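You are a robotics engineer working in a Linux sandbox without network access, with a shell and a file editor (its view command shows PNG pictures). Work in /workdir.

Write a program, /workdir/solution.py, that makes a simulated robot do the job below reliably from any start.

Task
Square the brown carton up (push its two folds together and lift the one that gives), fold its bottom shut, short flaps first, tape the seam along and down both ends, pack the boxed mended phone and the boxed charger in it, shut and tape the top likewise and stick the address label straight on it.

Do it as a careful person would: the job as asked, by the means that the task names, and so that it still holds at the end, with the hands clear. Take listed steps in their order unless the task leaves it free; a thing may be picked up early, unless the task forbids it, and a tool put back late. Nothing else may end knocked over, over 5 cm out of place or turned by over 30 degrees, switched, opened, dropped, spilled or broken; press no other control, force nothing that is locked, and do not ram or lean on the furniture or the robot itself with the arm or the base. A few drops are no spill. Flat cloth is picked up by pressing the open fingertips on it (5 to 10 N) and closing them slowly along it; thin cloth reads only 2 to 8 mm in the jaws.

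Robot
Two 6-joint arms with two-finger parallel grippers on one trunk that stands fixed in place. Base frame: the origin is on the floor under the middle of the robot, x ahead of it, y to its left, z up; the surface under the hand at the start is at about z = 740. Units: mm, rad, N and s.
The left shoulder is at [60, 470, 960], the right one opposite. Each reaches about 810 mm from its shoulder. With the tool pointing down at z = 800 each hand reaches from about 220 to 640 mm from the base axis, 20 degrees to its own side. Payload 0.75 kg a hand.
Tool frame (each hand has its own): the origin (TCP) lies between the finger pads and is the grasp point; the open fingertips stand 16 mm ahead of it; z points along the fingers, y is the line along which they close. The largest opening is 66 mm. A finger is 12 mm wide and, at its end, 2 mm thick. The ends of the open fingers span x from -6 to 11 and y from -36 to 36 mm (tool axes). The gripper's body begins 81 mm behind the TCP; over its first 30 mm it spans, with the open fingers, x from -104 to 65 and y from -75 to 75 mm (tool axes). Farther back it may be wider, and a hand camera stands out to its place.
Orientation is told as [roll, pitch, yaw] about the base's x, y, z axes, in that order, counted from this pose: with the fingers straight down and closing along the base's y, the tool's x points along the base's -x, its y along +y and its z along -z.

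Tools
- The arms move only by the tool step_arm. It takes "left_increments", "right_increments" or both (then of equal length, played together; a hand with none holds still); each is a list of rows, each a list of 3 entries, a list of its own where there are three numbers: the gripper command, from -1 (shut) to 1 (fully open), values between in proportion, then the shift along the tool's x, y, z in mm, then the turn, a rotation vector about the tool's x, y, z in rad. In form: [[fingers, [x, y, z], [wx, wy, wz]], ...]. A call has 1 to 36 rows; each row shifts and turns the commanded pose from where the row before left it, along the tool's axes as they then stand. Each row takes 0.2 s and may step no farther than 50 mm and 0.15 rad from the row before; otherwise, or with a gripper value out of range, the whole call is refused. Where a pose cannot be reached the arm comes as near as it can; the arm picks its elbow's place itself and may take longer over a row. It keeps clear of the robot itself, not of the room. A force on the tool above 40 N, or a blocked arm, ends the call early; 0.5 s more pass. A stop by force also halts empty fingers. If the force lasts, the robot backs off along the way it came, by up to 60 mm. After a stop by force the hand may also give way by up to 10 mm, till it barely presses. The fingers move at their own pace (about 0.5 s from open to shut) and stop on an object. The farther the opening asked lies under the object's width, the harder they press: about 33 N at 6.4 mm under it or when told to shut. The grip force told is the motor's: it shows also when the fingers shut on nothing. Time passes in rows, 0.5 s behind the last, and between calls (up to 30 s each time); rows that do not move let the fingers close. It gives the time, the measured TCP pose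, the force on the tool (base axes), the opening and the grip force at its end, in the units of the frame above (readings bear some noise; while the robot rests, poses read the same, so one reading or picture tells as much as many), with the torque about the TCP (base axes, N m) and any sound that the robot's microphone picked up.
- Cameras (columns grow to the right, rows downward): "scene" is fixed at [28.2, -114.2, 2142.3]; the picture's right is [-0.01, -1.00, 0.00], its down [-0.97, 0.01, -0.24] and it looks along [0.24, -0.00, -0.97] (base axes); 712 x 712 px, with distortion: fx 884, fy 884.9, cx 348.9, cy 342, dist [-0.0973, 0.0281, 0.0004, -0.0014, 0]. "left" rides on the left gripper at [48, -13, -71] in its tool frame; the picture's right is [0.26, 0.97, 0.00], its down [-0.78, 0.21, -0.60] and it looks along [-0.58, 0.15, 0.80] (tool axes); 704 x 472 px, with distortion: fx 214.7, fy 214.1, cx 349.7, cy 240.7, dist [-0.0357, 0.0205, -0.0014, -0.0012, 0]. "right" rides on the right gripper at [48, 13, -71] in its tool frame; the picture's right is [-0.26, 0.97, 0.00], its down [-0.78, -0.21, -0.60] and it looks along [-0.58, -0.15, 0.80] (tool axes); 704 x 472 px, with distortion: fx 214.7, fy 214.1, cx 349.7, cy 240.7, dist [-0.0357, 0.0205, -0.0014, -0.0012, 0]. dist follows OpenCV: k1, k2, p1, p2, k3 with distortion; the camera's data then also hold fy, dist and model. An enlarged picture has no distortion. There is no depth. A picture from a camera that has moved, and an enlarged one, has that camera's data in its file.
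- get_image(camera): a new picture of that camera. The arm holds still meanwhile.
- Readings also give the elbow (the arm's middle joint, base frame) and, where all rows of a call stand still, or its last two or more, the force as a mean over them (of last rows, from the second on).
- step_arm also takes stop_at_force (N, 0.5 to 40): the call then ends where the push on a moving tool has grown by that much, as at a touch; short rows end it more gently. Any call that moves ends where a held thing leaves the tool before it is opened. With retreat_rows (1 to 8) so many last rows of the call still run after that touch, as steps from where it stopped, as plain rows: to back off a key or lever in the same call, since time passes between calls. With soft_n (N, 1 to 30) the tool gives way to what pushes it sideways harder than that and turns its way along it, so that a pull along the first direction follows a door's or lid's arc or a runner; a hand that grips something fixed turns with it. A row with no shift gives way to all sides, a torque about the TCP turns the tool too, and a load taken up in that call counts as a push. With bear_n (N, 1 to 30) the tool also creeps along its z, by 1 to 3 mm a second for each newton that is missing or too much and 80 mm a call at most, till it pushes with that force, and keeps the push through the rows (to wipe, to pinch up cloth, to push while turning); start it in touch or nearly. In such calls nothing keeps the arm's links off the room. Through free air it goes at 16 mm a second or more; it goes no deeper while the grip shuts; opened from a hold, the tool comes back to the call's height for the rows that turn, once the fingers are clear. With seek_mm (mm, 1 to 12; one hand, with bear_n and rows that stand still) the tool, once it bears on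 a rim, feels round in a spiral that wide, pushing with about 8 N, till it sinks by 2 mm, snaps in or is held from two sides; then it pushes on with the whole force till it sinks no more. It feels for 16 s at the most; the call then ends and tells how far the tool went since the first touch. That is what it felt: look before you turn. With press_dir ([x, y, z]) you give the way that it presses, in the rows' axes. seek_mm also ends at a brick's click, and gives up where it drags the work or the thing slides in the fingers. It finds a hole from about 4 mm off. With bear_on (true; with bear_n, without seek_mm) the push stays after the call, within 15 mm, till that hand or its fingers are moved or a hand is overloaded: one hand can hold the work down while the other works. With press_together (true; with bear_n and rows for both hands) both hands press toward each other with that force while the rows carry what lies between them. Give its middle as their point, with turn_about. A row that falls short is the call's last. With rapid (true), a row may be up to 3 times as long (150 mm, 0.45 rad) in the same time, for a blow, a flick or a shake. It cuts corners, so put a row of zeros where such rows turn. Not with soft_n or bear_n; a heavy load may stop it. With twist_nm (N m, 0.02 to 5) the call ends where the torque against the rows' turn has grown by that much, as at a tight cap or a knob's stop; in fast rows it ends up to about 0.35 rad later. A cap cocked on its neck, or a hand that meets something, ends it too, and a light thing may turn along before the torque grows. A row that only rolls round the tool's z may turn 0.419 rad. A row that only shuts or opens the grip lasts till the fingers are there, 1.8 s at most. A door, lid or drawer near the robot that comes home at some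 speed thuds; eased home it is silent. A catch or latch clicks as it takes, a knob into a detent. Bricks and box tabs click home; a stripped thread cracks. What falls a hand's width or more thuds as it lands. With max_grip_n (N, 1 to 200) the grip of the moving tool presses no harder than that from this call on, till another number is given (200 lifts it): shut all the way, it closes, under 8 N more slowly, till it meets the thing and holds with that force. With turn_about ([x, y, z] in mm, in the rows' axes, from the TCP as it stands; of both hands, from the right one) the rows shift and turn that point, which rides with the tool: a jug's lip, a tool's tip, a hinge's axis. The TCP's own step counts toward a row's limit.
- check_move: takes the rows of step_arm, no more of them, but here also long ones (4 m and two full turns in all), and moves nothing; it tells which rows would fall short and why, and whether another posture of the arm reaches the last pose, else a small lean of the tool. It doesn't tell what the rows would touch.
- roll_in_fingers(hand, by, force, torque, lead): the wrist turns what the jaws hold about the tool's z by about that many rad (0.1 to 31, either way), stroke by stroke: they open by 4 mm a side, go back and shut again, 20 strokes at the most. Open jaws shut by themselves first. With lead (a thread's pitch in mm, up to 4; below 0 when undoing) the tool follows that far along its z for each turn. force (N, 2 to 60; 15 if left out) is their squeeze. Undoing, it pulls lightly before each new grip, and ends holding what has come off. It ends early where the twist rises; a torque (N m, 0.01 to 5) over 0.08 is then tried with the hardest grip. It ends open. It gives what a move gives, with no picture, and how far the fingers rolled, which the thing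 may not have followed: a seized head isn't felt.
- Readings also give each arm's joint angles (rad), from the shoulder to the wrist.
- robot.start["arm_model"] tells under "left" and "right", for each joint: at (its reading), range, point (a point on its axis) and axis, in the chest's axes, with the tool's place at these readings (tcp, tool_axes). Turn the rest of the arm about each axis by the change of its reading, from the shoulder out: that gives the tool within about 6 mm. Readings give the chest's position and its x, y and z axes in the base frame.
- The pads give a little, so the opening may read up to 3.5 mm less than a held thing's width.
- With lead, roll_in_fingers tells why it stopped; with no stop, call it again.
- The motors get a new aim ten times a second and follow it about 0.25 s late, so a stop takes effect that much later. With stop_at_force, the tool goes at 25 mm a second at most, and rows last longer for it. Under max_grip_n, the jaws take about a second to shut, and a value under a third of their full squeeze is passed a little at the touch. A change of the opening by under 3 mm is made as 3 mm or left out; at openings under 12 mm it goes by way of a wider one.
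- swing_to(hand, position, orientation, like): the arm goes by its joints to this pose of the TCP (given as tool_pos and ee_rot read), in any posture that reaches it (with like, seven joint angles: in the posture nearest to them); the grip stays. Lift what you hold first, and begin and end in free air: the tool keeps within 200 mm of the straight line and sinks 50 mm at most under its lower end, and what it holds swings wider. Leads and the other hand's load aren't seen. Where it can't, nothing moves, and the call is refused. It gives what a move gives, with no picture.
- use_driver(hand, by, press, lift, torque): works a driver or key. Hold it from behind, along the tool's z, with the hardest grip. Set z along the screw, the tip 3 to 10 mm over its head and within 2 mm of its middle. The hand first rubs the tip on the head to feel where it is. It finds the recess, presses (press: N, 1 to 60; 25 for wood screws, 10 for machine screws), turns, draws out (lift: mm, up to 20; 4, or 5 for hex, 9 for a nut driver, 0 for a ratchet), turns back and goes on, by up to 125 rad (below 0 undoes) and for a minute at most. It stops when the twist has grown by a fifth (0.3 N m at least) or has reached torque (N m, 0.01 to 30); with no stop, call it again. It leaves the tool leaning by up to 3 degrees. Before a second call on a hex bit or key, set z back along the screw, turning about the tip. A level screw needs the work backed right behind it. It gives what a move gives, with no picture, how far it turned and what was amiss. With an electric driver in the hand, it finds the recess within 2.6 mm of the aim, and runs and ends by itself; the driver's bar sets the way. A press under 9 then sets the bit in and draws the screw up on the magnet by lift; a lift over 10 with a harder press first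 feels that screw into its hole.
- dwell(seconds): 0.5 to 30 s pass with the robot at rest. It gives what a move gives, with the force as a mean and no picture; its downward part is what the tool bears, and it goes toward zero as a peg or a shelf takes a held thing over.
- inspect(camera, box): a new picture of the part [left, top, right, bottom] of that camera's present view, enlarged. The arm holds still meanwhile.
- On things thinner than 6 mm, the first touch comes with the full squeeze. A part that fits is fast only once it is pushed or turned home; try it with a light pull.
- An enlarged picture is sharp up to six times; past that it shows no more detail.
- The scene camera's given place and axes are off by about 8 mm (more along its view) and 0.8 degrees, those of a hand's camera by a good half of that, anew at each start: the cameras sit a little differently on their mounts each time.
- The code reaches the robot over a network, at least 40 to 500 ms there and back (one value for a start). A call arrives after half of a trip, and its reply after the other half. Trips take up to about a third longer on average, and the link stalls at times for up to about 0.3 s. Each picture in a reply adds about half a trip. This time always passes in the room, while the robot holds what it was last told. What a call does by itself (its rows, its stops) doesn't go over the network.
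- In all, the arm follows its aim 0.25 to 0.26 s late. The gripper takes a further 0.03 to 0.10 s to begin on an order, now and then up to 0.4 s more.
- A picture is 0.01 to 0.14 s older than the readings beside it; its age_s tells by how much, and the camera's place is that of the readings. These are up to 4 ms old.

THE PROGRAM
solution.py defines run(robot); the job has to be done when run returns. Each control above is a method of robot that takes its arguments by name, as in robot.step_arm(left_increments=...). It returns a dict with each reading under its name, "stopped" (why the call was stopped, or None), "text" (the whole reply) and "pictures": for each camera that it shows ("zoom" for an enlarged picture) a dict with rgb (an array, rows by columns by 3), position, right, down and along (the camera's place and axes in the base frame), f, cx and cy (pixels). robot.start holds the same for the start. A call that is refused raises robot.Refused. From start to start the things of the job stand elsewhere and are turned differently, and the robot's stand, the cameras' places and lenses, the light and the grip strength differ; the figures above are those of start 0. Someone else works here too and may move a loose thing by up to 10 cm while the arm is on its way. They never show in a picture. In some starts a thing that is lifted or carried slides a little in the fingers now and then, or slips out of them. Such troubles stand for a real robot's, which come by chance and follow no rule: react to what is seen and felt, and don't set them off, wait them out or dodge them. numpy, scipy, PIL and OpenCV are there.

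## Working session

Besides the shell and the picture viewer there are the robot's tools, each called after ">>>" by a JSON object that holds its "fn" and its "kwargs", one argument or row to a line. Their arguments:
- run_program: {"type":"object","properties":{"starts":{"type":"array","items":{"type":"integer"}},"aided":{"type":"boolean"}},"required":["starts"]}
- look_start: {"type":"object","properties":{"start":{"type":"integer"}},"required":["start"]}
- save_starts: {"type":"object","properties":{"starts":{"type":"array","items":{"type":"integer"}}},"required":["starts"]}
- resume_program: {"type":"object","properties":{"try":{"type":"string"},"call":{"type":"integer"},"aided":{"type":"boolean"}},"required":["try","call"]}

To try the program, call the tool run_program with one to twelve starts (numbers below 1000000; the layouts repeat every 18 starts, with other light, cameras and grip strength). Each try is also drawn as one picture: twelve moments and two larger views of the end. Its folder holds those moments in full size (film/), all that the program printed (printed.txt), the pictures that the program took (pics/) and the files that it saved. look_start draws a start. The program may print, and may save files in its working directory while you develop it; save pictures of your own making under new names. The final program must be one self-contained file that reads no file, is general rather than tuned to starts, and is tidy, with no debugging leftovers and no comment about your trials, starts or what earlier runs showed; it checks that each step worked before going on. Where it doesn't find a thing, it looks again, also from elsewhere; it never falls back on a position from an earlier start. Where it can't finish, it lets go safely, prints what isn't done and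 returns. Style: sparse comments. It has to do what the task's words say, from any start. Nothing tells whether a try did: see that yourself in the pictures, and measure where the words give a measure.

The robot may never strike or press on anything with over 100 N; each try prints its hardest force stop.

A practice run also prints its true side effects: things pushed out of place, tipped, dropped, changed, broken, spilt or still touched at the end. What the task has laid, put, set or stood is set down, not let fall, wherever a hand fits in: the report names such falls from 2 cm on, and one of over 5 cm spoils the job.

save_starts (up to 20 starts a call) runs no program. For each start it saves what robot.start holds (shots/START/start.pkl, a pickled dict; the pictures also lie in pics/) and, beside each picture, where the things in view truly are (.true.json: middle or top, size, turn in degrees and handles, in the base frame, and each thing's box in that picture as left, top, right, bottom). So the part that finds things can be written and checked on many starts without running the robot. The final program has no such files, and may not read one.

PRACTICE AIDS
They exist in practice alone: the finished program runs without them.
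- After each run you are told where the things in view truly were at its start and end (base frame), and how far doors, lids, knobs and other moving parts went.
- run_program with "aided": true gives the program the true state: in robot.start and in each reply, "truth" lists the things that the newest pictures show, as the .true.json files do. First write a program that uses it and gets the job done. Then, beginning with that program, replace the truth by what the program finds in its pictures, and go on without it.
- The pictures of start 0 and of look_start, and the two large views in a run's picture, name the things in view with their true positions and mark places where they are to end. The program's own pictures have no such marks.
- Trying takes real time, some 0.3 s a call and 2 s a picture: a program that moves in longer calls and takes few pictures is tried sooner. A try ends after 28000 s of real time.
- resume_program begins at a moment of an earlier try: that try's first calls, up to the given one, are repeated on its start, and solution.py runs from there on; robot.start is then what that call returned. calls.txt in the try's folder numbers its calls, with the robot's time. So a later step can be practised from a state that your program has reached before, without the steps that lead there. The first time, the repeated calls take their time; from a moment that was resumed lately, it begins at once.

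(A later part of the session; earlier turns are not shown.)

```bash
cd /workdir && ls && wc -l src/*.py && cat b.sh && ls dev | head -100
```

```text
__pycache__
b.sh
dev
mont.py
pics
runs
shots
solution.py
src
start0
   507 src/a_base.py
   171 src/b_cal.py
   314 src/c_things.py
   241 src/d_plan.py
   164 src/e_fit.py
   373 src/f_sight.py
   637 src/g_job.py
  2407 total
#!/bin/bash
# ./b.sh [-r RUN STEP] [python assignments]   builds the practice program
cd /workdir; R="RESUME=None"
if [ "$1" = -r ]; then
  f=$(find runs/$2* -name "mark_$3.pkl" | head -1)
  R=$(python3 -c "
import base64,pickle,sys,zlib
b=open('$f','rb').read();print('RESUME=%r'%base64.b64encode(zlib.compress(b)));print('$f call',pickle.loads(b)[1],file=sys.stderr)")
  shift 3
fi
(cat src/*.py dev/harness.py; echo "$R"; echo "UNTIL=99;SHOW=()"; for a in "$@"; do echo "$a"; done) > solution.py; python3 -m py_compile solution.py; date
cal.py
cl.py
conf.py
design.py
e1.py
e10.py
e11.py
e12.py
e13.py
e14.py
e15.py
e16.py
e17.py
e18.py
e19.py
e2.py
e3.py
e4.py
e5.py
e6.py
e7.py
e8.py
e9.py
fake.py
fake2.py
fit1.py
fit2.py
fit3.py
fit4.py
fit5.py
geo.py
geo2.py
gv.py
h.py
harness.py
harness_truth.py.txt
known.py
lay.py
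layouts.py
lib0.py
lib1.py
load.py
off.py
off2.py
plan.py
plans.py
rec.py
s1.py
s2.py
s3.py
s4.py
s5.py
s6.py
s7.py
s8.py
slips.py
sub.py
survey.py
t1.py
t10.py
t2.py
t3.py
t4.py
t5.py
t6.py
t7.py
t8.py
t9.py
t_cal.py
t_cal2.py
tapelog.py
x1.py
x10.py
x11.py
x2.py
x3.py
x5.py
x6.py
x7.py
x8.py
x9.py
```

```bash
cd /workdir && cat src/g_job.py
```

```text
# --------------------------------------------------------------------- job

TRIES = 6


class Job:
    """The steps. Each one looks first and checks last, so that it can be tried again."""

    def __init__(self, robot):
        self.rig = Rig(robot)
        self.left, self.right = self.rig.arm.values()
        self.sight = Sight(self.rig)
        self.held_gun = self.held_item = self.held_label = self.grasp = self.sealed = None
        self.charger_end = 1

    def steps(self):
        return [('find the things', self.survey),
                ('make room', self.clear_away),
                ('square the carton up', self.square_up),
                ('stand it bottom up', self.stand_up),
                ('fold the short bottom flaps', lambda: self.fold_shorts(self.spots.stood)),
                ('turn it for taping', lambda: self.swivel('right', 0, self.spots.bottom, 90)),
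                ('fold the long bottom flaps', lambda: self.fold_longs(self.spots.bottom)),
                ('tape the bottom', lambda: self.tape(self.spots.bottom)),
                ('put the tape gun back', lambda: self.restore_gun(self.at_home)),
                ('turn it over', self.turn_over),
                ('spread the top flaps', self.spread),
                ('turn it for packing', lambda: self.swivel('left', 1, self.spots.pack.facing(90), 90)),
                ('pack the charger', lambda: self.pack('charger')),
                ('pack the phone', lambda: self.pack('phone')),
                ('fold the short top flaps', lambda: self.fold_shorts(self.spots.pack)),
                ('turn it for taping', lambda: self.swivel('left', 1, self.spots.top, -90)),
                ('fold the long top flaps', lambda: self.fold_longs(self.spots.top)),
                ('tape the top', lambda: self.tape(self.spots.top)),
                ('stick the label on', self.label),
                ('put the tape gun back', lambda: self.restore_gun(self.at_home))]

    def attempt(self, step):
        for tries_left in range(TRIES)[::-1]:
            try:
                return step()
            except Failed as reason:
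                print('Trying again:' if tries_left else 'Giving up:', reason)
                self.withdraw()
                if not tries_left:
                    raise

    def withdraw(self):
        """Backs off, puts down what is held and parks the arms."""
        for side, arm in self.rig.arm.items():
            if np.allclose(arm.q_aim, PARK[side]):
                continue
            with suppress(Failed):
                if arm.load is not None and arm.gap < 10 and not self.held_label:
                    self.released(side)
                if arm.load is None and arm.gap > 2 and arm.aim.grip == -1:
                    self.rig.fingers(side, min(1.0, (arm.gap + 25) / 33 - 1))
                self.rig.go(side, moved(arm.aim, -arm.aim.R[:, 2] * 30 * (arm.load is None) + Z * 10), moved(arm.aim, Z * 80), step=12)
        for _ in range(2):
            with suppress(Failed):
                if self.held_gun:
                    self.rig.park('left')
                    self.return_gun()
                if self.held_item:
                    self.set_down(self.places[self.held_item[0]])
                return self.rig.park()

    def released(self, side):
        self.rig.arm[side].empty()
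        if side == 'right':
            self.held_gun = None
        else:
            self.held_item = self.held_label = None

    def note(self, carton):
        self.carton, self.rig.hull = carton, carton.hull()
        return carton

    def look(self, **expected):
        """The carton as it is seen with both arms out of the way."""
        self.note(self.carton._replace(**expected))
        self.rig.park()
        return self.note(self.sight.carton(self.carton))

    def survey(self):
        layout = self.sight.survey()
        self.planner = Planner(self.rig, layout)
        self.spots, self.places = self.planner.arrange()
        self.rig.boxes = self.planner.boxes
        self.rig.boxes.update(layout.items)
        self.gun, self.gun_home, self.feeder = layout.gun, layout.gun, layout.label
        self.note(layout.flat)

    # ------------------------------------------------------------ the items

    def find(self, name):
        self.rig.park()
        self.rig.boxes[name] = self.sight.item(name, self.rig.boxes[name])
        return self.rig.boxes[name]

    def nudge(self, side, name, way):
        self.rig.enter(side, way)
        self.sight.confirm(name, side)
        self.rig.go(side, *way[1:], step=10)

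    def fetch(self, name, item):
        """Takes an item from the table, after dragging it clear if the fingers have no room."""
        for _ in range(2):
            if self.planner.grasp(name, item, [self.rig.hull], ALL_GRASPS)[1] > 3:
                self.nudge('left', name, self.planner.pulling(name, item, self.rig.hull))
                item = self.find(name)
        self.pick(name, item, [self.rig.hull])

    def pick(self, name, item, around, hover=70, lift=30):
        rig = self.rig
        rig.boxes[name] = item
        self.grasp = self.planner.grasp(name, item, around, ALL_GRASPS)[0]
        at, held = item_grasp(item, *self.grasp)
        rig.enter('left', [moved(at, Z * hover), at])
        self.sight.confirm(name, 'left')
        rig.go('left', at, step=12)
        width = rig.fingers('left', -1.0, 25) + 1
        half = min(item.half, item.half[[0, 2, 1]], key=lambda half: abs(2 * half[1] - width))  # the grip tells its face
        if abs(2 * half[1] - width) > 5:
            raise Failed(f'the {name} was not gripped')
        rig.boxes[name], held = item._replace(half=half), held._replace(p=held.p + at.R[2] * (half - item.half)[2])
        self.held_item, self.left.load = (name, held), box_balls(held, half)
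        rig.go('left', moved(self.left.aim, Z * lift), step=10)
        self.check_grip()

    def check_grip(self):
        if self.left.gap < 20:
            name = self.held_item[0]
            self.released('left')
            raise Failed(f'the {name} slipped out')

    def measure_item(self):
        self.check_grip()
        name, held = self.held_item
        half = self.rig.boxes[name].half
        held = self.sight.held_item(held, half)
        self.held_item, self.left.load = (name, held), box_balls(held, half)
        return held

    def set_down(self, place):
        rig, (name, held) = self.rig, self.held_item
        way_round = self.planner.grasp(name, place, [rig.hull], [(k, self.grasp[1]) for k in (0, 180)])[0][0]
        half = rig.boxes[name].half
        centre, axes, _ = rig.boxes[name] = Box(vec(*place.centre[:2], TABLE + half[2]), place.R @ turn(Z, way_round), half)
        rig.enter('left', [item_pose(centre + Z * height, axes, held) for height in (45, 0)])
        held = self.measure_item()
        rig.go('left', item_pose(centre + Z * 15, axes, held), item_pose(centre, axes, held), step=8)
        rig.fingers('left', 1.0)
        self.released('left')
        rig.go('left', moved(self.left.aim, Z * 70))

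    def clear_away(self):
        """Sets aside the items that lie where the work is done."""
        for name in ('phone', 'charger'):
            item, place = self.find(name), self.places[name]
            if norm(item.centre - place.centre) < 15:
                continue
            if any(gaps_to([self.rig.boxes[other]], outline(place, 10))[0] < 15 for other in ITEMS if other != name):
                place = self.places[name] = self.planner.parking(name, item, self.spots.pack)
            if place is not item:
                self.fetch(name, item)
                self.set_down(place)
                if norm(self.find(name).centre - place.centre) > 15:
                    raise Failed(f'the {name} is not where it was put')

    def lower_in(self, carton, middle, along, fall, tilt):
        """Lowers the held item between the flaps, and takes it to its place above the floor."""
        rig, aside = self.rig, 1
        height = FLOOR + rig.boxes[self.held_item[0]].half[2] - carton.level

        def pose(along, up, tilt=0):
            return item_pose(carton.at(along, aside, height + up), turn(carton.v, -tilt) @ turn(Z, carton.az + 90), self.held_item[1])

        rig.enter('left', [pose(middle, 190), pose(along, fall, tilt)])
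        self.measure_item()
        rig.go('left', pose(middle, 185), step=12)
        for _ in range(3):
            rig.go('left', pose(middle, 120), step=12)
            self.measure_item()
            rig.go('left', pose(middle, 112), pose(middle, 76), step=10)
            slope = (self.left.R @ self.measure_item().R)[2, 0]
            if abs(slope) < 0.1:
                break
            aside -= 4 * np.sign(slope)  # the higher end has caught on the rim
        else:
            rig.go('left', pose(middle, 185), step=12)
            raise Failed('the item catches on the rim')
        rig.go('left', pose(middle, fall + 12), pose(along, fall, tilt), step=10)
        way_out = pose(along, fall + 25, tilt), pose(middle, 150), pose(middle, 185)
        rig.fingers('left', 0.85)
        self.released('left')
        rig.go('left', *way_out, step=12)

    def misfit(self, name, item, carton):
        """Whether the item is not in the carton, or lies where the phone has to go."""
        if item is None or name == 'phone':
            return item is None
        self.charger_end = np.sign((item.centre - carton.at(0)) @ carton.u)
        return (self.charger_end * (outline(item)[:, :3] - carton.at(0)) @ carton.u).min() < 3

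    def pack(self, name):
        rig, carton = self.rig, self.settle(self.spots.pack, 35)
        item = self.sight.inside(name, carton)
        if self.misfit(name, item, carton):
            if item:
                self.pick(name, item, standing_shape(carton).boxes, 170, 170)
            else:
                self.fetch(name, self.find(name))
            if self.grasp[1] > 12:
                self.set_down(self.places[name])
                raise Failed(f'the {name} had to be fetched nearer first')
            middle = -18 * self.charger_end
            self.lower_in(carton, *((middle, middle, 2, 0) if name == 'phone' else (-18, 38, 12, 6)))
            carton = self.look()
            if self.misfit(name, self.sight.inside(name, carton), carton):
                raise Failed(f'the {name} is not in its place in the carton')
        rig.boxes.pop(name, None)

    # ----------------------------------------------------------- the carton

    def slide(self, flat, goal):
        rig, grasp = self.rig, self.planner.drag_grasp(flat, goal)[0]
        way = [drag_poses(flat.towards(goal, t), grasp, 0, 7) for t in np.linspace(0, 1, 4)]
        hover = 40 + 2 * flat.hull().half[2]
        rig.enter_both([drag_poses(flat, grasp, hover)] + way)
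        self.sight.confirm('carton')
        self.note(goal)
        rig.both(drag_poses(flat, grasp, 8), way[0], step=15)
        rig.both(*way, step=10)
        rig.both(drag_poses(goal, grasp), drag_poses(goal, grasp, hover), step=15)

    def settle(self, spot, tolerance):
        """The carton as it is seen, after it has been brought to its spot if it was off it."""
        for _ in range(3):
            carton = self.note(self.look().facing(spot.az))
            if carton.off(spot) < tolerance or isinstance(carton, Lying) and carton.angle > 50:
                return carton
            if isinstance(carton, Lying):
                self.slide(carton, spot)
            else:
                self.carry(next(shifting_way(carton, spot)), carton.towards(spot, 1))
            tolerance += 6
        raise Failed('the carton could not be brought to its place')

    def feel_heights(self, poses):
        """Rests both hands on known levels, and puts the arms' heights right by them."""
        rig = self.rig
        for _ in range(3):
            rig.both([moved(pose, Z * 25) for pose in poses], [moved(pose, Z * 8) for pose in poses])
            rig.both([Pose(pose.p - Z * 5, pose.R, pose.grip, -Z * 3) for pose in poses], step=3)
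            errors = [(pose.p - arm.p + (pose.R - arm.R) @ vec(0, -33 * (pose.grip > 0), TIP))[2]
                      for pose, arm in zip(poses, rig.arm.values())]
            rig.both([moved(pose, Z * 20) for pose in poses])
            for arm, error in zip(rig.arm.values(), errors):
                arm.shift += Z * error  # in place: the hand's camera shares it
            if max(errors) < 3:
                return
        raise Failed('the table is not where it was expected')

    def raise_walls(self, flat):
        rig, mount = self.rig, self.planner.fold_mount(flat)[0]
        rest = [k for k in RAISING if k[0] > flat.angle + 2]

        def poses(*k):
            return fold_poses(flat, *k, mount)

        left, right = apart = poses(flat.angle, -20, 28, 12)
        rig.enter_both([(moved(left, Z * 70), moved(right, Z * 60)), apart] + [poses(*k) for k in rest[::3]])
        self.sight.confirm('carton')
        if flat.angle == FLAT_ANGLE:
            self.feel_heights((left, moved(right, Z * 2.4 - flat.u * 185)))
        rig.both((moved(left, Z * 20), moved(right, Z * 20)))
        rig.both(apart, poses(flat.angle, -4, 28, 12), step=6)
        squeeze = np.interp(flat.angle, *np.transpose(RAISING)[:2])
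        rig.both(poses(flat.angle, squeeze, 28, 12), step=4)
        rig.both(*[poses(*k) for k in rest], step=8)
        rig.go('right', *[top_pose(flat, 88, *k, 1.0) for k in ((13, -6), (9, 0), (8, 5), (8, 12))], step=4, twist=0.04)
        error = 9 - self.right.lag()[2]
        if error > 2.5:
            self.right.shift += Z * error
            rig.go('right', self.right.aim)
            if self.right.lag()[2] < 3.5:
                self.right.shift -= Z * error
                raise Failed('the walls did not rise')
        rig.go('left', moved(self.left.aim, Z * 10 - flat.u * 10), moved(self.left.aim, Z * 100 - flat.u * 60),
               moved(self.left.aim, Z * 170 - flat.u * 140))
        rig.go('right', top_pose(flat, 100, 10, 12, 1.0), step=6)
        rig.go('right', *[top_pose(flat, 100, 10, 12, grip) for grip in np.linspace(0.8, -0.6, 8)], step=2)
        rig.go('right', top_pose(flat, 100, 10, 0), top_pose(flat, 100, 10), twist=0.05)

    def lean_walls(self, flat, start, end):
        """Bends the walls past square and holds them there, since the folds spring back."""
        rig = self.rig
        rig.go('right', *[top_pose(flat, angle, 8) for angle in np.linspace(start, end, 10)], step=8)
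        rig.dwell(25)
        rig.go('right', *[top_pose(flat, angle, 3) for angle in np.linspace(end, 100, 6)], step=8)
        rig.go('right', top_pose(flat, 92, 0), top_pose(flat, 88, -15), step=5)
        rig.go('right', moved(self.right.aim, Z * 60))

    def square_up(self):
        flat = self.settle(self.spots.flat, 12)
        if flat.angle < self.planner.layout.flat.angle + 2.5:
            flat = flat._replace(angle=FLAT_ANGLE)
        if flat.angle < 84:
            self.raise_walls(flat)
            self.lean_walls(flat, 100, 131)
        if not 84 <= self.look(angle=90).angle < 102:
            raise Failed('the carton is not square')

    def carry(self, way, outcome):
        rig = self.rig
        rig.enter_both(way)
        self.sight.confirm('carton')
        self.note(outcome)
        rig.both(*way[1:3], step=20)
        rig.both(way[3], step=5)
        rig.both(*way[4:-3], step=15, twist=0.08)
        rig.both(*way[-3:-1], step=5)
        rig.both(way[-1], step=12)

    def stand_up(self):
        tube = self.look()
        if isinstance(tube, Lying):
            self.carry(next(standing_way(tube, self.spots.stood)), self.spots.stood)
        if not isinstance(self.look(), Standing):
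            raise Failed('the carton does not stand')

    def start_flaps(self, carton, poses, angles, light=False):
        """Bends in each open flap while the other hand backs the wall, or the flap above it if the carton would tip."""
        def pair(k, angle, off, back):
            backing = (max(angles[1 - k], 20 * k) + 8, 18) if light else (0, -12)
            return [poses(carton, angle, 46, off)[i] if i == k else poses(carton, *backing, back)[i] for i in (0, 1)]

        for k, start in enumerate(angles):
            if start < 20:
                self.rig.both(pair(k, start, 30, 40), pair(k, start, 14, 10), step=20)
                self.rig.both(*[pair(k, angle, 0, 0) for angle in np.linspace(start, 55, 6)], step=6)
                self.rig.both(pair(k, 20, 15, 15), pair(k, 0, 40, 45), step=15)

    def fold_shorts(self, spot):
        rig, carton = self.rig, self.settle(spot, 35)
        rig.enter_both([short_poses(carton, 0, 60, 35), short_poses(carton, 90), short_poses(carton, 170)])
        self.sight.confirm('carton')
        self.start_flaps(carton, short_poses, carton.shorts)
        rig.both(short_poses(carton, 0, 40, 15))
        rig.both(*[short_poses(carton, angle) for angle in np.linspace(0, 175, 17)], step=12)
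        rig.dwell(25)
        rig.both(*[short_poses(carton, angle) for angle in np.linspace(175, 70, 8)], short_poses(carton, 30, 120, 20), step=20)
        if min(self.look(shorts=(93, 93)).shorts) < 78:
            raise Failed('a short flap has sprung back')

    def swivel(self, side, flap, goal, by):
        rig = self.rig
        carton = self.note(self.look().facing(goal.az - by / 2))
        if carton.off(goal) > 15:
            mount = self.planner.swivel_mount(side, carton, goal, flap)[0]

            def pose(t, height, grip=-1.0, along=0):
                return swivel_pose(carton, goal, flap, mount, t, height, grip, along)[0]

            way = [pose(t, 1) for t in np.linspace(0, 1, 8)]
            rig.enter(side, [pose(0, 60, 0.0)] + way)
            self.sight.confirm('carton')
            rig.go(side, pose(0, 0, 0.0))
            if rig.fingers(side, -1.0, 20 if 'phone' in rig.boxes else 200) < 1:
                raise Failed('the flap was not gripped')
            self.note(carton.towards(goal, 1))
            rig.go(side, *way, step=12, twist=0.08)
            if side == 'right':  # the drag skews the untaped walls: go through their play and halfway back
                rig.go(side, pose(1, 1, along=16), step=4)
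                rig.go(side, pose(1, 1, along=9), step=2)
            rig.fingers(side, 0.0)
            rig.go(side, moved(rig.arm[side].aim, -rig.arm[side].aim.R[:, 2] * 60))
            if self.look().off(goal) > 20:
                raise Failed('the carton did not follow the hand')

    def fold_longs(self, spot):
        rig, carton = self.rig, self.settle(spot, 35)
        rig.enter_both([long_poses(carton, min(carton.longs), 55, 45), long_poses(carton, 0, -12), long_poses(carton, 90)])
        self.sight.confirm('carton')
        self.start_flaps(carton, long_poses, carton.longs[::-1], carton.level == RIM_ON_FLAPS)
        rig.both(long_poses(carton, 10, 46, 15))
        rig.both(*[long_poses(carton, angle) for angle in np.linspace(10, 100, 10)], step=8)
        rig.dwell(20)
        rig.both(*[long_poses(carton, angle) for angle in (80, 60, 40)], long_poses(carton, 30, 90, 40), step=15)
        if min(self.look(longs=(53, 53)).longs) < 36:
            raise Failed('a long flap did not fold')

    def turn_over(self):
        if self.look().level == RIM_ON_FLAPS:
            carton = self.settle(self.spots.taped, 25)
            self.carry(next(flipping_way(carton, self.spots.flipped)), self.spots.flipped)
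        if self.look().level != RIM_UPRIGHT:
            raise Failed('the carton is not upright')

    def spread(self):
        rig, carton = self.rig, self.settle(self.spots.flipped, 35)
        way = [splay_poses(carton, *k) for k in SPLAYING]
        rig.enter_both(way)
        self.sight.confirm('carton')
        rig.both(*way[1:3], step=12)
        rig.both(*way[3:7], step=8)
        rig.both(*way[7:], step=12)
        if max(self.look(longs=SPLAYED).longs) > -8:
            raise Failed('a long flap did not stay open')

    # ------------------------------------------------------------- the tape

    def find_gun(self):
        self.rig.park()
        self.gun = self.sight.gun(self.gun)
        self.rig.boxes.update(gun_boxes(self.gun))
        return self.gun

    def at_home(self, gun, _):
        return norm(gun.p + gun.R @ ROLL - self.gun_home.p - self.gun_home.R @ ROLL) < 35 and norm(rotvec(gun.R.T @ self.gun_home.R)) < 0.25

    def restore_gun(self, good):
        """Brings the gun towards its place, however it has come to lie, until it lies well enough."""
        rig, planner = self.rig, self.planner
        for _ in range(5):
            gun = self.find_gun()
            if good(gun, rig.hull):
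                return
            if abs(gun.R[2, 2]) < 0.5:
                self.lead_gun(planner.tipping(gun, rig.hull), 33, 200)
                continue
            way, cost = planner.homing(gun, rig.hull)
            if cost < 5 + planner.homing(self.gun_home, rig.hull)[1]:
                self.lead_gun(way, 22, 18)
                self.gun = self.gun_home
            else:
                self.nudge('right', 'gun', planner.dragging(gun, rig.hull))
        raise Failed('the tape gun could not be brought to its place')

    def lead_gun(self, way, width, force):
        rig = self.rig
        rig.enter('right', [moved(way[0], Z * 80)._replace(grip=0.7)] + way)
        self.sight.confirm('gun', 'right')
        rig.go('right', way[0], step=15)
        if abs(rig.fingers('right', -1.0, force) - width) > 5:
            raise Failed('the tape gun was not gripped')
        rig.go('right', *way[1:], step=12)
        rig.fingers('right', 0.7)
        rig.go('right', moved(self.right.aim, -self.right.aim.R[:, 2] * 80))

    def take_gun(self):
        rig, way = self.rig, lift_way(self.gun)
        rig.enter('right', [moved(way[0], Z * 80)._replace(grip=1.0)] + way)
        self.sight.confirm('gun', 'right')
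        rig.go('right', moved(way[0], Z * 25), way[0], step=15)
        if abs(rig.fingers('right', -1.0) - 22) > 5:
            raise Failed('the tape gun was not gripped')
        self.held_gun, self.right.load = SQUARE_HOLD, gun_balls()
        rig.go('right', *way[1:7], step=12)
        rig.go('right', *way[7:], step=15)
        self.right.weight = GUN_WEIGHT
        self.measure_gun()

    def measure_gun(self):
        if self.right.gap < 10:
            self.released('right')
            raise Failed('the tape gun slipped out')
        held = self.held_gun = self.sight.held_gun(self.held_gun)
        self.right.point, self.right.load = held.p + held.R @ ROLLER, gun_balls(held)

    def return_gun(self):
        rig = self.rig
        rig.boxes.update(gun_boxes(self.gun_home))
        rig.enter('right', lift_way(self.gun_home, self.held_gun)[::-1])
        self.measure_gun()
        way = lift_way(self.gun_home, self.held_gun)[::-1]
        rig.go('right', *way[:4], step=15)
        self.right.weight = 2.5
        rig.go('right', *way[4:], step=12)
        self.measure_gun()
        rig.go('right', lift_way(self.gun_home, self.held_gun)[0], step=5, twist=0.05)
        rig.fingers('right', 1.0)
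        self.released('right')
        self.gun = self.gun_home
        rig.go('right', moved(self.right.aim, Z * 90))

    def roll(self, *keys, push=ZERO, **options):
        self.rig.go('right', *[self.roller_pose(key, push) for key in keys], **options)

    def roller_pose(self, key, push):
        """Where the forearm would reach its stop, the gun is turned a little off the seam."""
        for yaw in range(9):
            pose = roller_pose(self.carton, self.held_gun, *key, push=push, yaw=yaw)
            if joint_margin(self.right.inverse(pose, self.right.q_aim)) > 0.04:
                break
        return pose

    def tape_wall(self, end, keys):
        """Rolls along an end wall. The gun gives in the fingers, so the hand wrings it until it presses hard enough."""
        press = -self.carton.u * end * 5
        self.roll((end * 134, *keys[0]), step=10)
        self.measure_gun()
        self.roll((end * 134, *keys[0]), (end * 126, *keys[0]), step=5)
        self.rig.hears('rip')
        for wring in -end * np.arange(0, 28, 3):
            self.roll((end * 124, *keys[0], wring), push=press)
            if -end * self.right.torque @ self.carton.v > 0.92:
                break
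        self.roll(*[(end * 124, *key, wring) for key in keys[1:]], push=press, step=4)
        if not self.rig.hears('rip'):
            raise Failed('no tape was laid on the end wall')
        return wring

    def tape_seam(self):
        rig, carton, up = self.rig, self.carton, 15.0
        self.roll((128, -7, 0), (128, 26, 0), (106, 26, 0), step=6, twist=0.07)
        self.measure_gun()
        for along in (106, 106, 82, 58, 34, 34, 10, -14, -38, -62, -86, -106):
            self.roll((along, up, np.interp(along, (-108, -10, 30, 106), (22, 12, 3, 0))), push=-Z * 7.5, step=6)
            up = np.clip(up + 0.8 * self.right.lag()[2], 0, 24)
            if along == 34 and self.left.aim.push[2] > -19:
                rig.go('left', hold_pose(carton, 25), hold_pose(carton, 20, aside=True), hold_pose(carton, 0, 20, True), step=10)
        self.roll((-108, up + 3, 22), (-122, up + 3, 45), (-133, 3, 62), step=5, twist=0.07)

    def cut_tape(self, wring):
        self.rig.hears('snap')
        for tilt in (50, 46, 42, 38, 34, 30):
            self.roll((-124 - 0.4 * max(0, 40 - tilt), -49, tilt, wring), push=self.carton.u * 4)
            if self.rig.hears('snap'):
                break
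        self.roll((-128, -49, tilt, wring / 2), (-142, -40, 40, wring / 2), (-150, 40, 40), step=10)

    def tape(self, spot):
        if self.sealed != spot:
            self.restore_gun(self.planner.liftable)
            self.lay_tape(self.settle(spot, 22))
            self.sealed = spot
            self.return_gun()
            self.rig.go('left', hold_pose(self.carton, 40, aside=True), step=10)
        if not self.sight.taped(self.look()):
            self.sealed = None
            raise Failed('the tape does not cover the seam')

    def lay_tape(self, carton):
        rig = self.rig
        rig.enter('left', [hold_pose(carton, 58), hold_pose(carton), hold_pose(carton, aside=True)])
        self.sight.confirm('carton')
        rig.go('left', hold_pose(carton, 40), hold_pose(carton, 0, 17), step=8)
        self.note(carton._replace(longs=SHUT))
        self.take_gun()
        rig.enter('right', [roller_pose(carton, self.held_gun, *k) for k in [(148, -25, 0)] + TAPING])
        self.measure_gun()
        self.tape_wall(1, [(-51, 0), (-7, 0)])
        self.tape_seam()
        self.cut_tape(self.tape_wall(-1, [(-16, 63), (-30, 61), (-48, 56)]))

    # ------------------------------------------------------------ the label

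    def take_label(self, skew):
        rig = self.rig
        label = self.feeder = self.sight.label(self.feeder)
        rig.boxes.update(feeder_boxes(label))
        if not self.label_waits():
            raise Failed('there is no label on the feeder')

        def pose(*k):
            return label_pose(label.p, label.R[:, 0], skew, *k)

        rig.enter('left', [pose(-30, 50, 30, 0.0), pose(-15, 0, 15), pose(15, 0, 15), pose(-20, 70, 15)])
        self.sight.confirm('label', 'left')
        rig.go('left', pose(-25, 10, 18), pose(-15, 0, 15), step=15)
        rig.go('left', pose(15, -0.5, 15), step=8)
        rig.fingers('left', -1.0, 20)
        self.held_label, self.left.load = True, vec((0, 0, TIP + 35, 80))
        rig.go('left', pose(12, 10, 15), pose(0, 30, 15), step=4)
        rig.go('left', pose(-20, 70, 15), step=8)
        rig.go('left', pose(-20, 130, 15))

    def label_waits(self):
        return self.sight.label_at(self.feeder.p, azimuth(self.feeder.R[:, 0])) is not None

    def stick_label(self, carton):
        rig, skew = self.rig, self.planner.label_skew(carton)[0]
        if not self.held_label:
            self.take_label(skew)
        slid = ZERO

        def pose(depth, height, grip=None):
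            return label_pose(carton.at(-slid[0], LABEL_ASIDE - slid[1], CARD), heading(carton.az - slid[2]), skew, depth, height, 24, grip)

        def dab(along):
            rig.go('right', dab_pose(carton, along, LABEL_ASIDE, 20), dab_pose(carton, along, LABEL_ASIDE, 4))
            rig.go('right', dab_pose(carton, along, LABEL_ASIDE, 0, 8), step=3)

        rig.enter('left', [pose(15, 115), pose(15, 5)])
        self.sight.confirm('carton')
        seen = self.sight.held_label(skew)
        if seen is not None:
            slid = seen - np.clip(seen, (-4, -4, -4), (6, 4, 2))
        elif self.label_waits():
            self.released('left')
            raise Failed('the label was not gripped')
        rig.go('left', pose(15, 80))
        rig.go('left', pose(15, 45), pose(15, 5), step=6)
        rig.enter('right', [dab_pose(carton, along, LABEL_ASIDE, 50) for along in (40, -40)])
        dab(40)
        rig.go('left', pose(15, 8, -0.6))
        self.released('left')
        rig.dwell(1)
        rig.go('left', pose(-20, 16), step=5)
        rig.go('left', pose(-60, 70))
        for along in (0, -40):
            rig.go('right', moved(self.right.aim, Z * 20))
            dab(along)
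        rig.go('right', moved(self.right.aim, Z * 60))

    def label(self):
        self.stick_label(self.settle(self.spots.top, 150 if self.held_label else 35))
        carton = self.look().facing(0)
        az = self.sight.label_at(carton.at(0, LABEL_ASIDE, CARD), carton.az)
        if az is None or abs(az - carton.az) > 6:
            raise Failed('the label is not on straight')


def run(robot):
    job = Job(robot)
    steps = job.steps()
    for k, (_, step) in enumerate(steps):
        try:
            job.attempt(step)
        except Failed:
            print('Not done:', '; '.join(what for what, _ in steps[k:]))
            return
    print('The carton is packed, taped and labelled.')
```

```bash
cd /workdir && ./b.sh && cat dev/harness.py
```

```text
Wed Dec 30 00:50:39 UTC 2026


# ---- practice harness
GUN_MIDDLE=vec(153.5,17,0)
import pickle,base64,time,traceback
LOG=open('log.txt','w') if not globals().get('OFFLINE') else open('/tmp/log.txt','w')
T={};NOW={};SHOTS=[];N=[0]
def log(*a): print(N[0],*a,file=LOG,flush=True)
def fm(v): return '['+' '.join(f'{x:.0f}' for x in np.ravel(v))+']'
def fc(c):
    if isinstance(c,Lying): return f'L({c.x:.0f},{c.y:.0f},{c.az:.0f}) th{c.angle:.1f}'
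    if isinstance(c,Standing): return f'S({c.x:.0f},{c.y:.0f},{c.az:.0f}) z{c.level:.0f} s{fm(c.shorts)} l{fm(c.longs)} k{c.skew:.1f}'
    return str(c)
def absorb(r):
    if r.get('truth'):
        NOW.clear()
        for t in r['truth']: NOW[t['name'].replace('brown carton ','')]=t
        T.update(NOW)
_call=Rig.call
def call(self,name,**k):
    try: r=_call(self,name,**k)
    except Failed as e: N[0]+=REFUSED_COUNTS;log(name,'REFUSED',e);raise
    N[0]+=1;absorb(r)
    if name in('step_arm','dwell'):
        sides=[s for s in SIDES if s+'_increments' in k or name=='dwell'];self.pending=(name,sides,len(k.get(sides[0]+'_increments',[])),r.get('heard'),r['stopped'],r.get('clock'))
        if r['stopped'] or name=='dwell' or 'max_grip_n' in k: flush(self)
    elif r.get('stopped') or r.get('heard'): log(name,r.get('stopped'),r.get('heard'))
    return r
REFUSED_COUNTS=1
def flush(rig):
    p=rig.__dict__.pop('pending',None)
    if p: log(p[0][:4],p[2],f't{p[5]:.0f}',' '.join(f'{s[0]}{fm(a.p)} e{fm(a.lag())} F{fm(a.force)} Ty{a.torque[1]:.2f} g{a.gap:.1f}' for s in p[1] for a in [rig.arm[s]]),p[3] or '',p[4] or '')
_play=Rig.play
def play(self,paths,**o):
    for side in paths:
        if self.arm[side].command is None: self.swing(side,self.arm[side].q)
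    size=4 if any(self.arm[s].weight>3 for s in paths) else 36
    self.rows(*next(iter(paths.items())))
    for i in range(0,min(map(len,paths.values())),size): _play(self,{s:p[i:i+size] for s,p in paths.items()},**o);flush(self)
Rig.call,Rig.play=call,play
_view=Eyes.view
def view(self,picture,camera):
    v=_view(self,picture,camera);v.n=N[0];SHOTS.append(v);return v
Eyes.view=view
def true_carton(guess):
    t=T['brown carton'];P=lambda k:vec(*NOW[k]['pivot'])
    th=next((a+b*NOW[k]['now'] for k,a,b in(('left wall',0,1),('right wall',0,1),('back wall',180,-1)) if k in NOW),None)
    if th is None: th=T['left wall']['now']
    if t['tilt']<20 and t['centre'][2]<760: return Lying(*t['centre'][:2],t['yaw'],th)
    if abs(t['tilt']-90)>12: raise Failed(f'carton tumbled {t}')
    c=vec(*t['centre']);e='bottom' if c[2]>830 else 'top';w=heading(t['yaw']);n=across(w);n=n*np.sign(n@(vec(*T['inside']['top'])-c))
    cs,sn=cos_sin(th);m=c+n*76.8*sn+w*75*cs;az=guess.az+wrap(t['yaw']-guess.az,180);u,v=heading(az),heading(az+90)
    longs,shorts=list(getattr(guess,'longs',(0,0))),list(getattr(guess,'shorts',(0,0)))
    for k,d,axis,out in(('front',-n,v,longs),('back',n,v,longs),('left',-w,u,shorts),('right',w,u,shorts)):
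        if f'{k} {e} flap' in NOW: out[int(d@axis>0)]=NOW[f'{k} {e} flap']['now']
    return Standing(*m[:2],az,RIM_ON_FLAPS if e=='bottom' else RIM_UPRIGHT,tuple(shorts),tuple(longs),(90-th)*np.sign((w@u)*(n@v)))
NAMES={'charger':'boxed charger','phone':'boxed mended phone'}
def true_item(name):
    t=T[NAMES[name]];half=ITEMS[name]/2
    if t['tilt']>45: half=half[[0,2,1]]
    return Box(vec(*t['centre']),turn(Z,t['yaw']),half)
def true_gun():
    t=T['red tape gun'];Q=turn(Z,t['yaw']);return Frame(vec(*t['centre'])-Q@GUN_MIDDLE,Q)
def true_label():
    t=T['address label'];return Frame(vec(*t['centre']),turn(Z,wrap(t['yaw']+90,180)))
class Free: pass
class TrueSight: pass
def true_held_gun(a):
    t=T['red tape gun'];c,h=(a.R.T@(vec(*p)-a.p) for p in(t['centre'],t['handles'][0]));d=DOWN@(c-h)
    G=DOWN@turn(Y,-np.degrees(np.arctan2(d[2],d[0])))@turn(Z,np.degrees(np.arctan2(d[1],np.hypot(d[0],d[2])))-10.3)
    return Frame(c-G@GUN_MIDDLE,G)
def par(h,h0): R=h.R@h0.R.T;return np.r_[h.p+h.R@GRASP-h0.p-h0.R@GRASP,np.degrees(rotvec(R))]
SCORE=[0]
_refine=refine
def refine(*a,**k):
    f=_refine(*a,**k);SCORE.append(f.score);return f
def versus(s,k,a,r):
    if r is None: return 'None'
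    if k=='carton':
        try: t=true_carton(r)
        except Exception as e: return fc(r)+f' truth? {e}'
        return f"{fc(r)} sc{s.found['carton'][1]:.2f} err{fm([r.x-t.x,r.y-t.y,wrap(r.az-t.az,180)])}"+('' if type(t) is type(r) and t.level==r.level else ' WRONG STATE')+(f' true th{t.angle}' if isinstance(t,Lying) else f' true k{t.skew:.1f}')
    if k=='item': t=true_item(a[0]);return f"{a[0]} {fm(r.centre)} sc{s.found[a[0]][1]:.2f} err{fm([*(r.centre-t.centre),wrap(azimuth(r.R[:,0])-azimuth(t.R[:,0]),180)])}"
    if k=='gun': t=T['red tape gun'];return f"{fm(r.p+r.R@GUN_MIDDLE)} {azimuth(r.R[:,0]):.0f} n{r.R[2,2]:.0f} t{r.R[2,1]:.0f} sc{s.found[k][1]:.2f} true{fm(t['centre'])} {t['yaw']:.0f} tilt{t['tilt']}"
    if k in('gun','label'): t=true_gun() if k=='gun' else true_label();return f"{fm(r.p)} {azimuth(r.R[:,0]):.0f} sc{s.found[k][1]:.2f} err{fm([*(r.p-t.p),wrap(azimuth(r.R[:,0])-azimuth(t.R[:,0]))])}"
    if k=='held_gun':
        arm=s.rig.arm['right'];t=true_held_gun(arm);return f"{fm(par(r,SQUARE_HOLD))} sc{max(SCORE[2::2]):.2f} true{fm(par(t,SQUARE_HOLD))} roller err{fm(arm.R@(r.p+r.R@ROLLER-t.p-t.R@ROLLER))}"
    if k=='inside': t=true_item(a[0]);return f"{a[0]} {fm(r.centre)} {fm(r.half)} sc{s.found[a[0]][1]:.2f} err{fm([*(r.centre-t.centre),wrap(azimuth(r.R[:,0])-azimuth(t.R[:,0]),180)])} along {(r.centre-a[1].at(0))@a[1].u:.0f}"
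    if k=='held_item': return f"{fm(r.p-a[0].p)} {fm(np.degrees(rotvec(r.R@a[0].R.T)))} sc{max(SCORE[2::2]):.2f}"
    if k=='survey': return ' '.join([fc(r.flat),*[versus(s,'item',[n],b) for n,b in r.items.items()],versus(s,'gun',0,r.gun),versus(s,'label',0,r.label),f'front {r.front}'])
    return str(np.round(r,1)) if k in('held_label','label_at') else str(r)
def plain(x):
    if hasattr(x,'_fields'): return (type(x).__name__,[plain(k) for k in x],'nt')
    if isinstance(x,dict): return {k:plain(v) for k,v in x.items()}
    if isinstance(x,(tuple,list)): return type(x)(plain(k) for k in x)
    if type(x).__name__ in('Job','Rig','Arm','Planner','Eyes','View','Free','Sight','TrueSight','Recorded'): return (type(x).__name__,id(x),'ref')
    return x
def freeze(root,skip=('robot','rgb','swept','cache','found','near')):
    objs={}
    def walk(x):
        if isinstance(x,dict): [walk(v) for v in x.values()]
        elif isinstance(x,(tuple,list)): [walk(v) for v in x]
        elif isinstance(plain(x),tuple) and id(x) not in objs:
            d={k:v for k,v in x.__dict__.items() if k not in skip};objs[id(x)]=plain(d);walk(d)
    walk(root);return plain(root),objs
def thaw(frozen):
    root,objs=frozen;made={}
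    def up(x):
        if isinstance(x,tuple) and len(x)==3 and isinstance(x[2],str) and x[2]=='nt': return globals()[x[0]](*[up(k) for k in x[1]])
        if isinstance(x,tuple) and len(x)==3 and isinstance(x[2],str) and x[2]=='ref':
            if x[1] not in made: c=globals()[x[0]];made[x[1]]=o=c.__new__(c);o.__dict__.update(up(objs[x[1]]))
            return made[x[1]]
        if isinstance(x,dict): return {k:up(v) for k,v in x.items()}
        if isinstance(x,(tuple,list)): return type(x)(up(k) for k in x)
        return x
    return up(root)
RECORD=[]
class Recorded:
    def __init__(s,inner): s.inner=inner
    def __getattr__(s,k):
        if k=='inner' or k.startswith('__'): raise AttributeError(k)
        f=getattr(s.inner,k)
        if not callable(f): return f
        def g(*a):
            SHOTS.clear();del SCORE[1:];r=None;t0=time.process_time()
            try: r=f(*a);return r
            finally:
                try: text=versus(s.inner,k,a,r) if k!='confirm' else a[0]+fm(vec(*SCORE[1:])*100)
                except Exception as e: text=f'{fc(r)} ({e!r})'
                log('SEE',k,text,f'{time.process_time()-t0:.1f}s')
                RECORD.append(freeze(dict(kind=k,args=a,result=r,views=list(SHOTS),arm=s.inner.rig.arm,truth=dict(NOW),step=STEP[0])))
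        return g
STEP=[0]
def run(robot):
    first=0;absorb(robot.start)
    if RESUME:
        import zlib
        first,N[0],known,st=pickle.loads(zlib.decompress(base64.b64decode(RESUME)));job=thaw(st);T.update(known);job.rig.robot=robot;job.rig.boxes=job.planner.boxes;job.planner.swept=[]
        job.sight=job.sight.inner
        job.sight.found={};job.gun_home=job.planner.layout.gun;job.__dict__.setdefault('charger_end',1)
    else: job=Job(robot)
    job.sight=Recorded(job.sight);steps=job.steps();t0=time.process_time();line=[]
    try:
        for k in range(first,min(len(steps),UNTIL)):
            STEP[0]=k
            if k: pickle.dump((k,N[0],T,freeze(job)),open(f'mark_{k}.pkl','wb'))
            log('==== STEP',k,steps[k][0])
            def step():
                try: steps[k][1]()
                except Failed as e: log('FAILED',e,'<'.join(f'{f.name}:{f.lineno}' for f in traceback.extract_tb(e.__traceback__)[::-1]));print(f'  @{N[0]} step {k}',end=' ');raise
            job.attempt(step);log('DONE',fc(job.carton))
            if k in SHOW: print(k,fc(job.carton))
            if k==18 and 'address label' in T:
                c=true_carton(job.carton.facing(0));t=T['address label'];d=vec(*t['centre'])-c.at(0);print('label',fm([d@c.u,d@c.v,d[2]]),'skew',round(wrap(t['yaw']+90-c.az,180),1),t['tilt'])
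        else:
            if UNTIL<len(steps): pickle.dump((UNTIL,N[0],T,freeze(job)),open(f'mark_{UNTIL}.pkl','wb'))
    except Failed: print('NOT DONE from',k,steps[k][0])
    finally: pickle.dump(RECORD,open('record.pkl','wb'));print('calls',N[0],'cpu',round(time.process_time()-t0))
```

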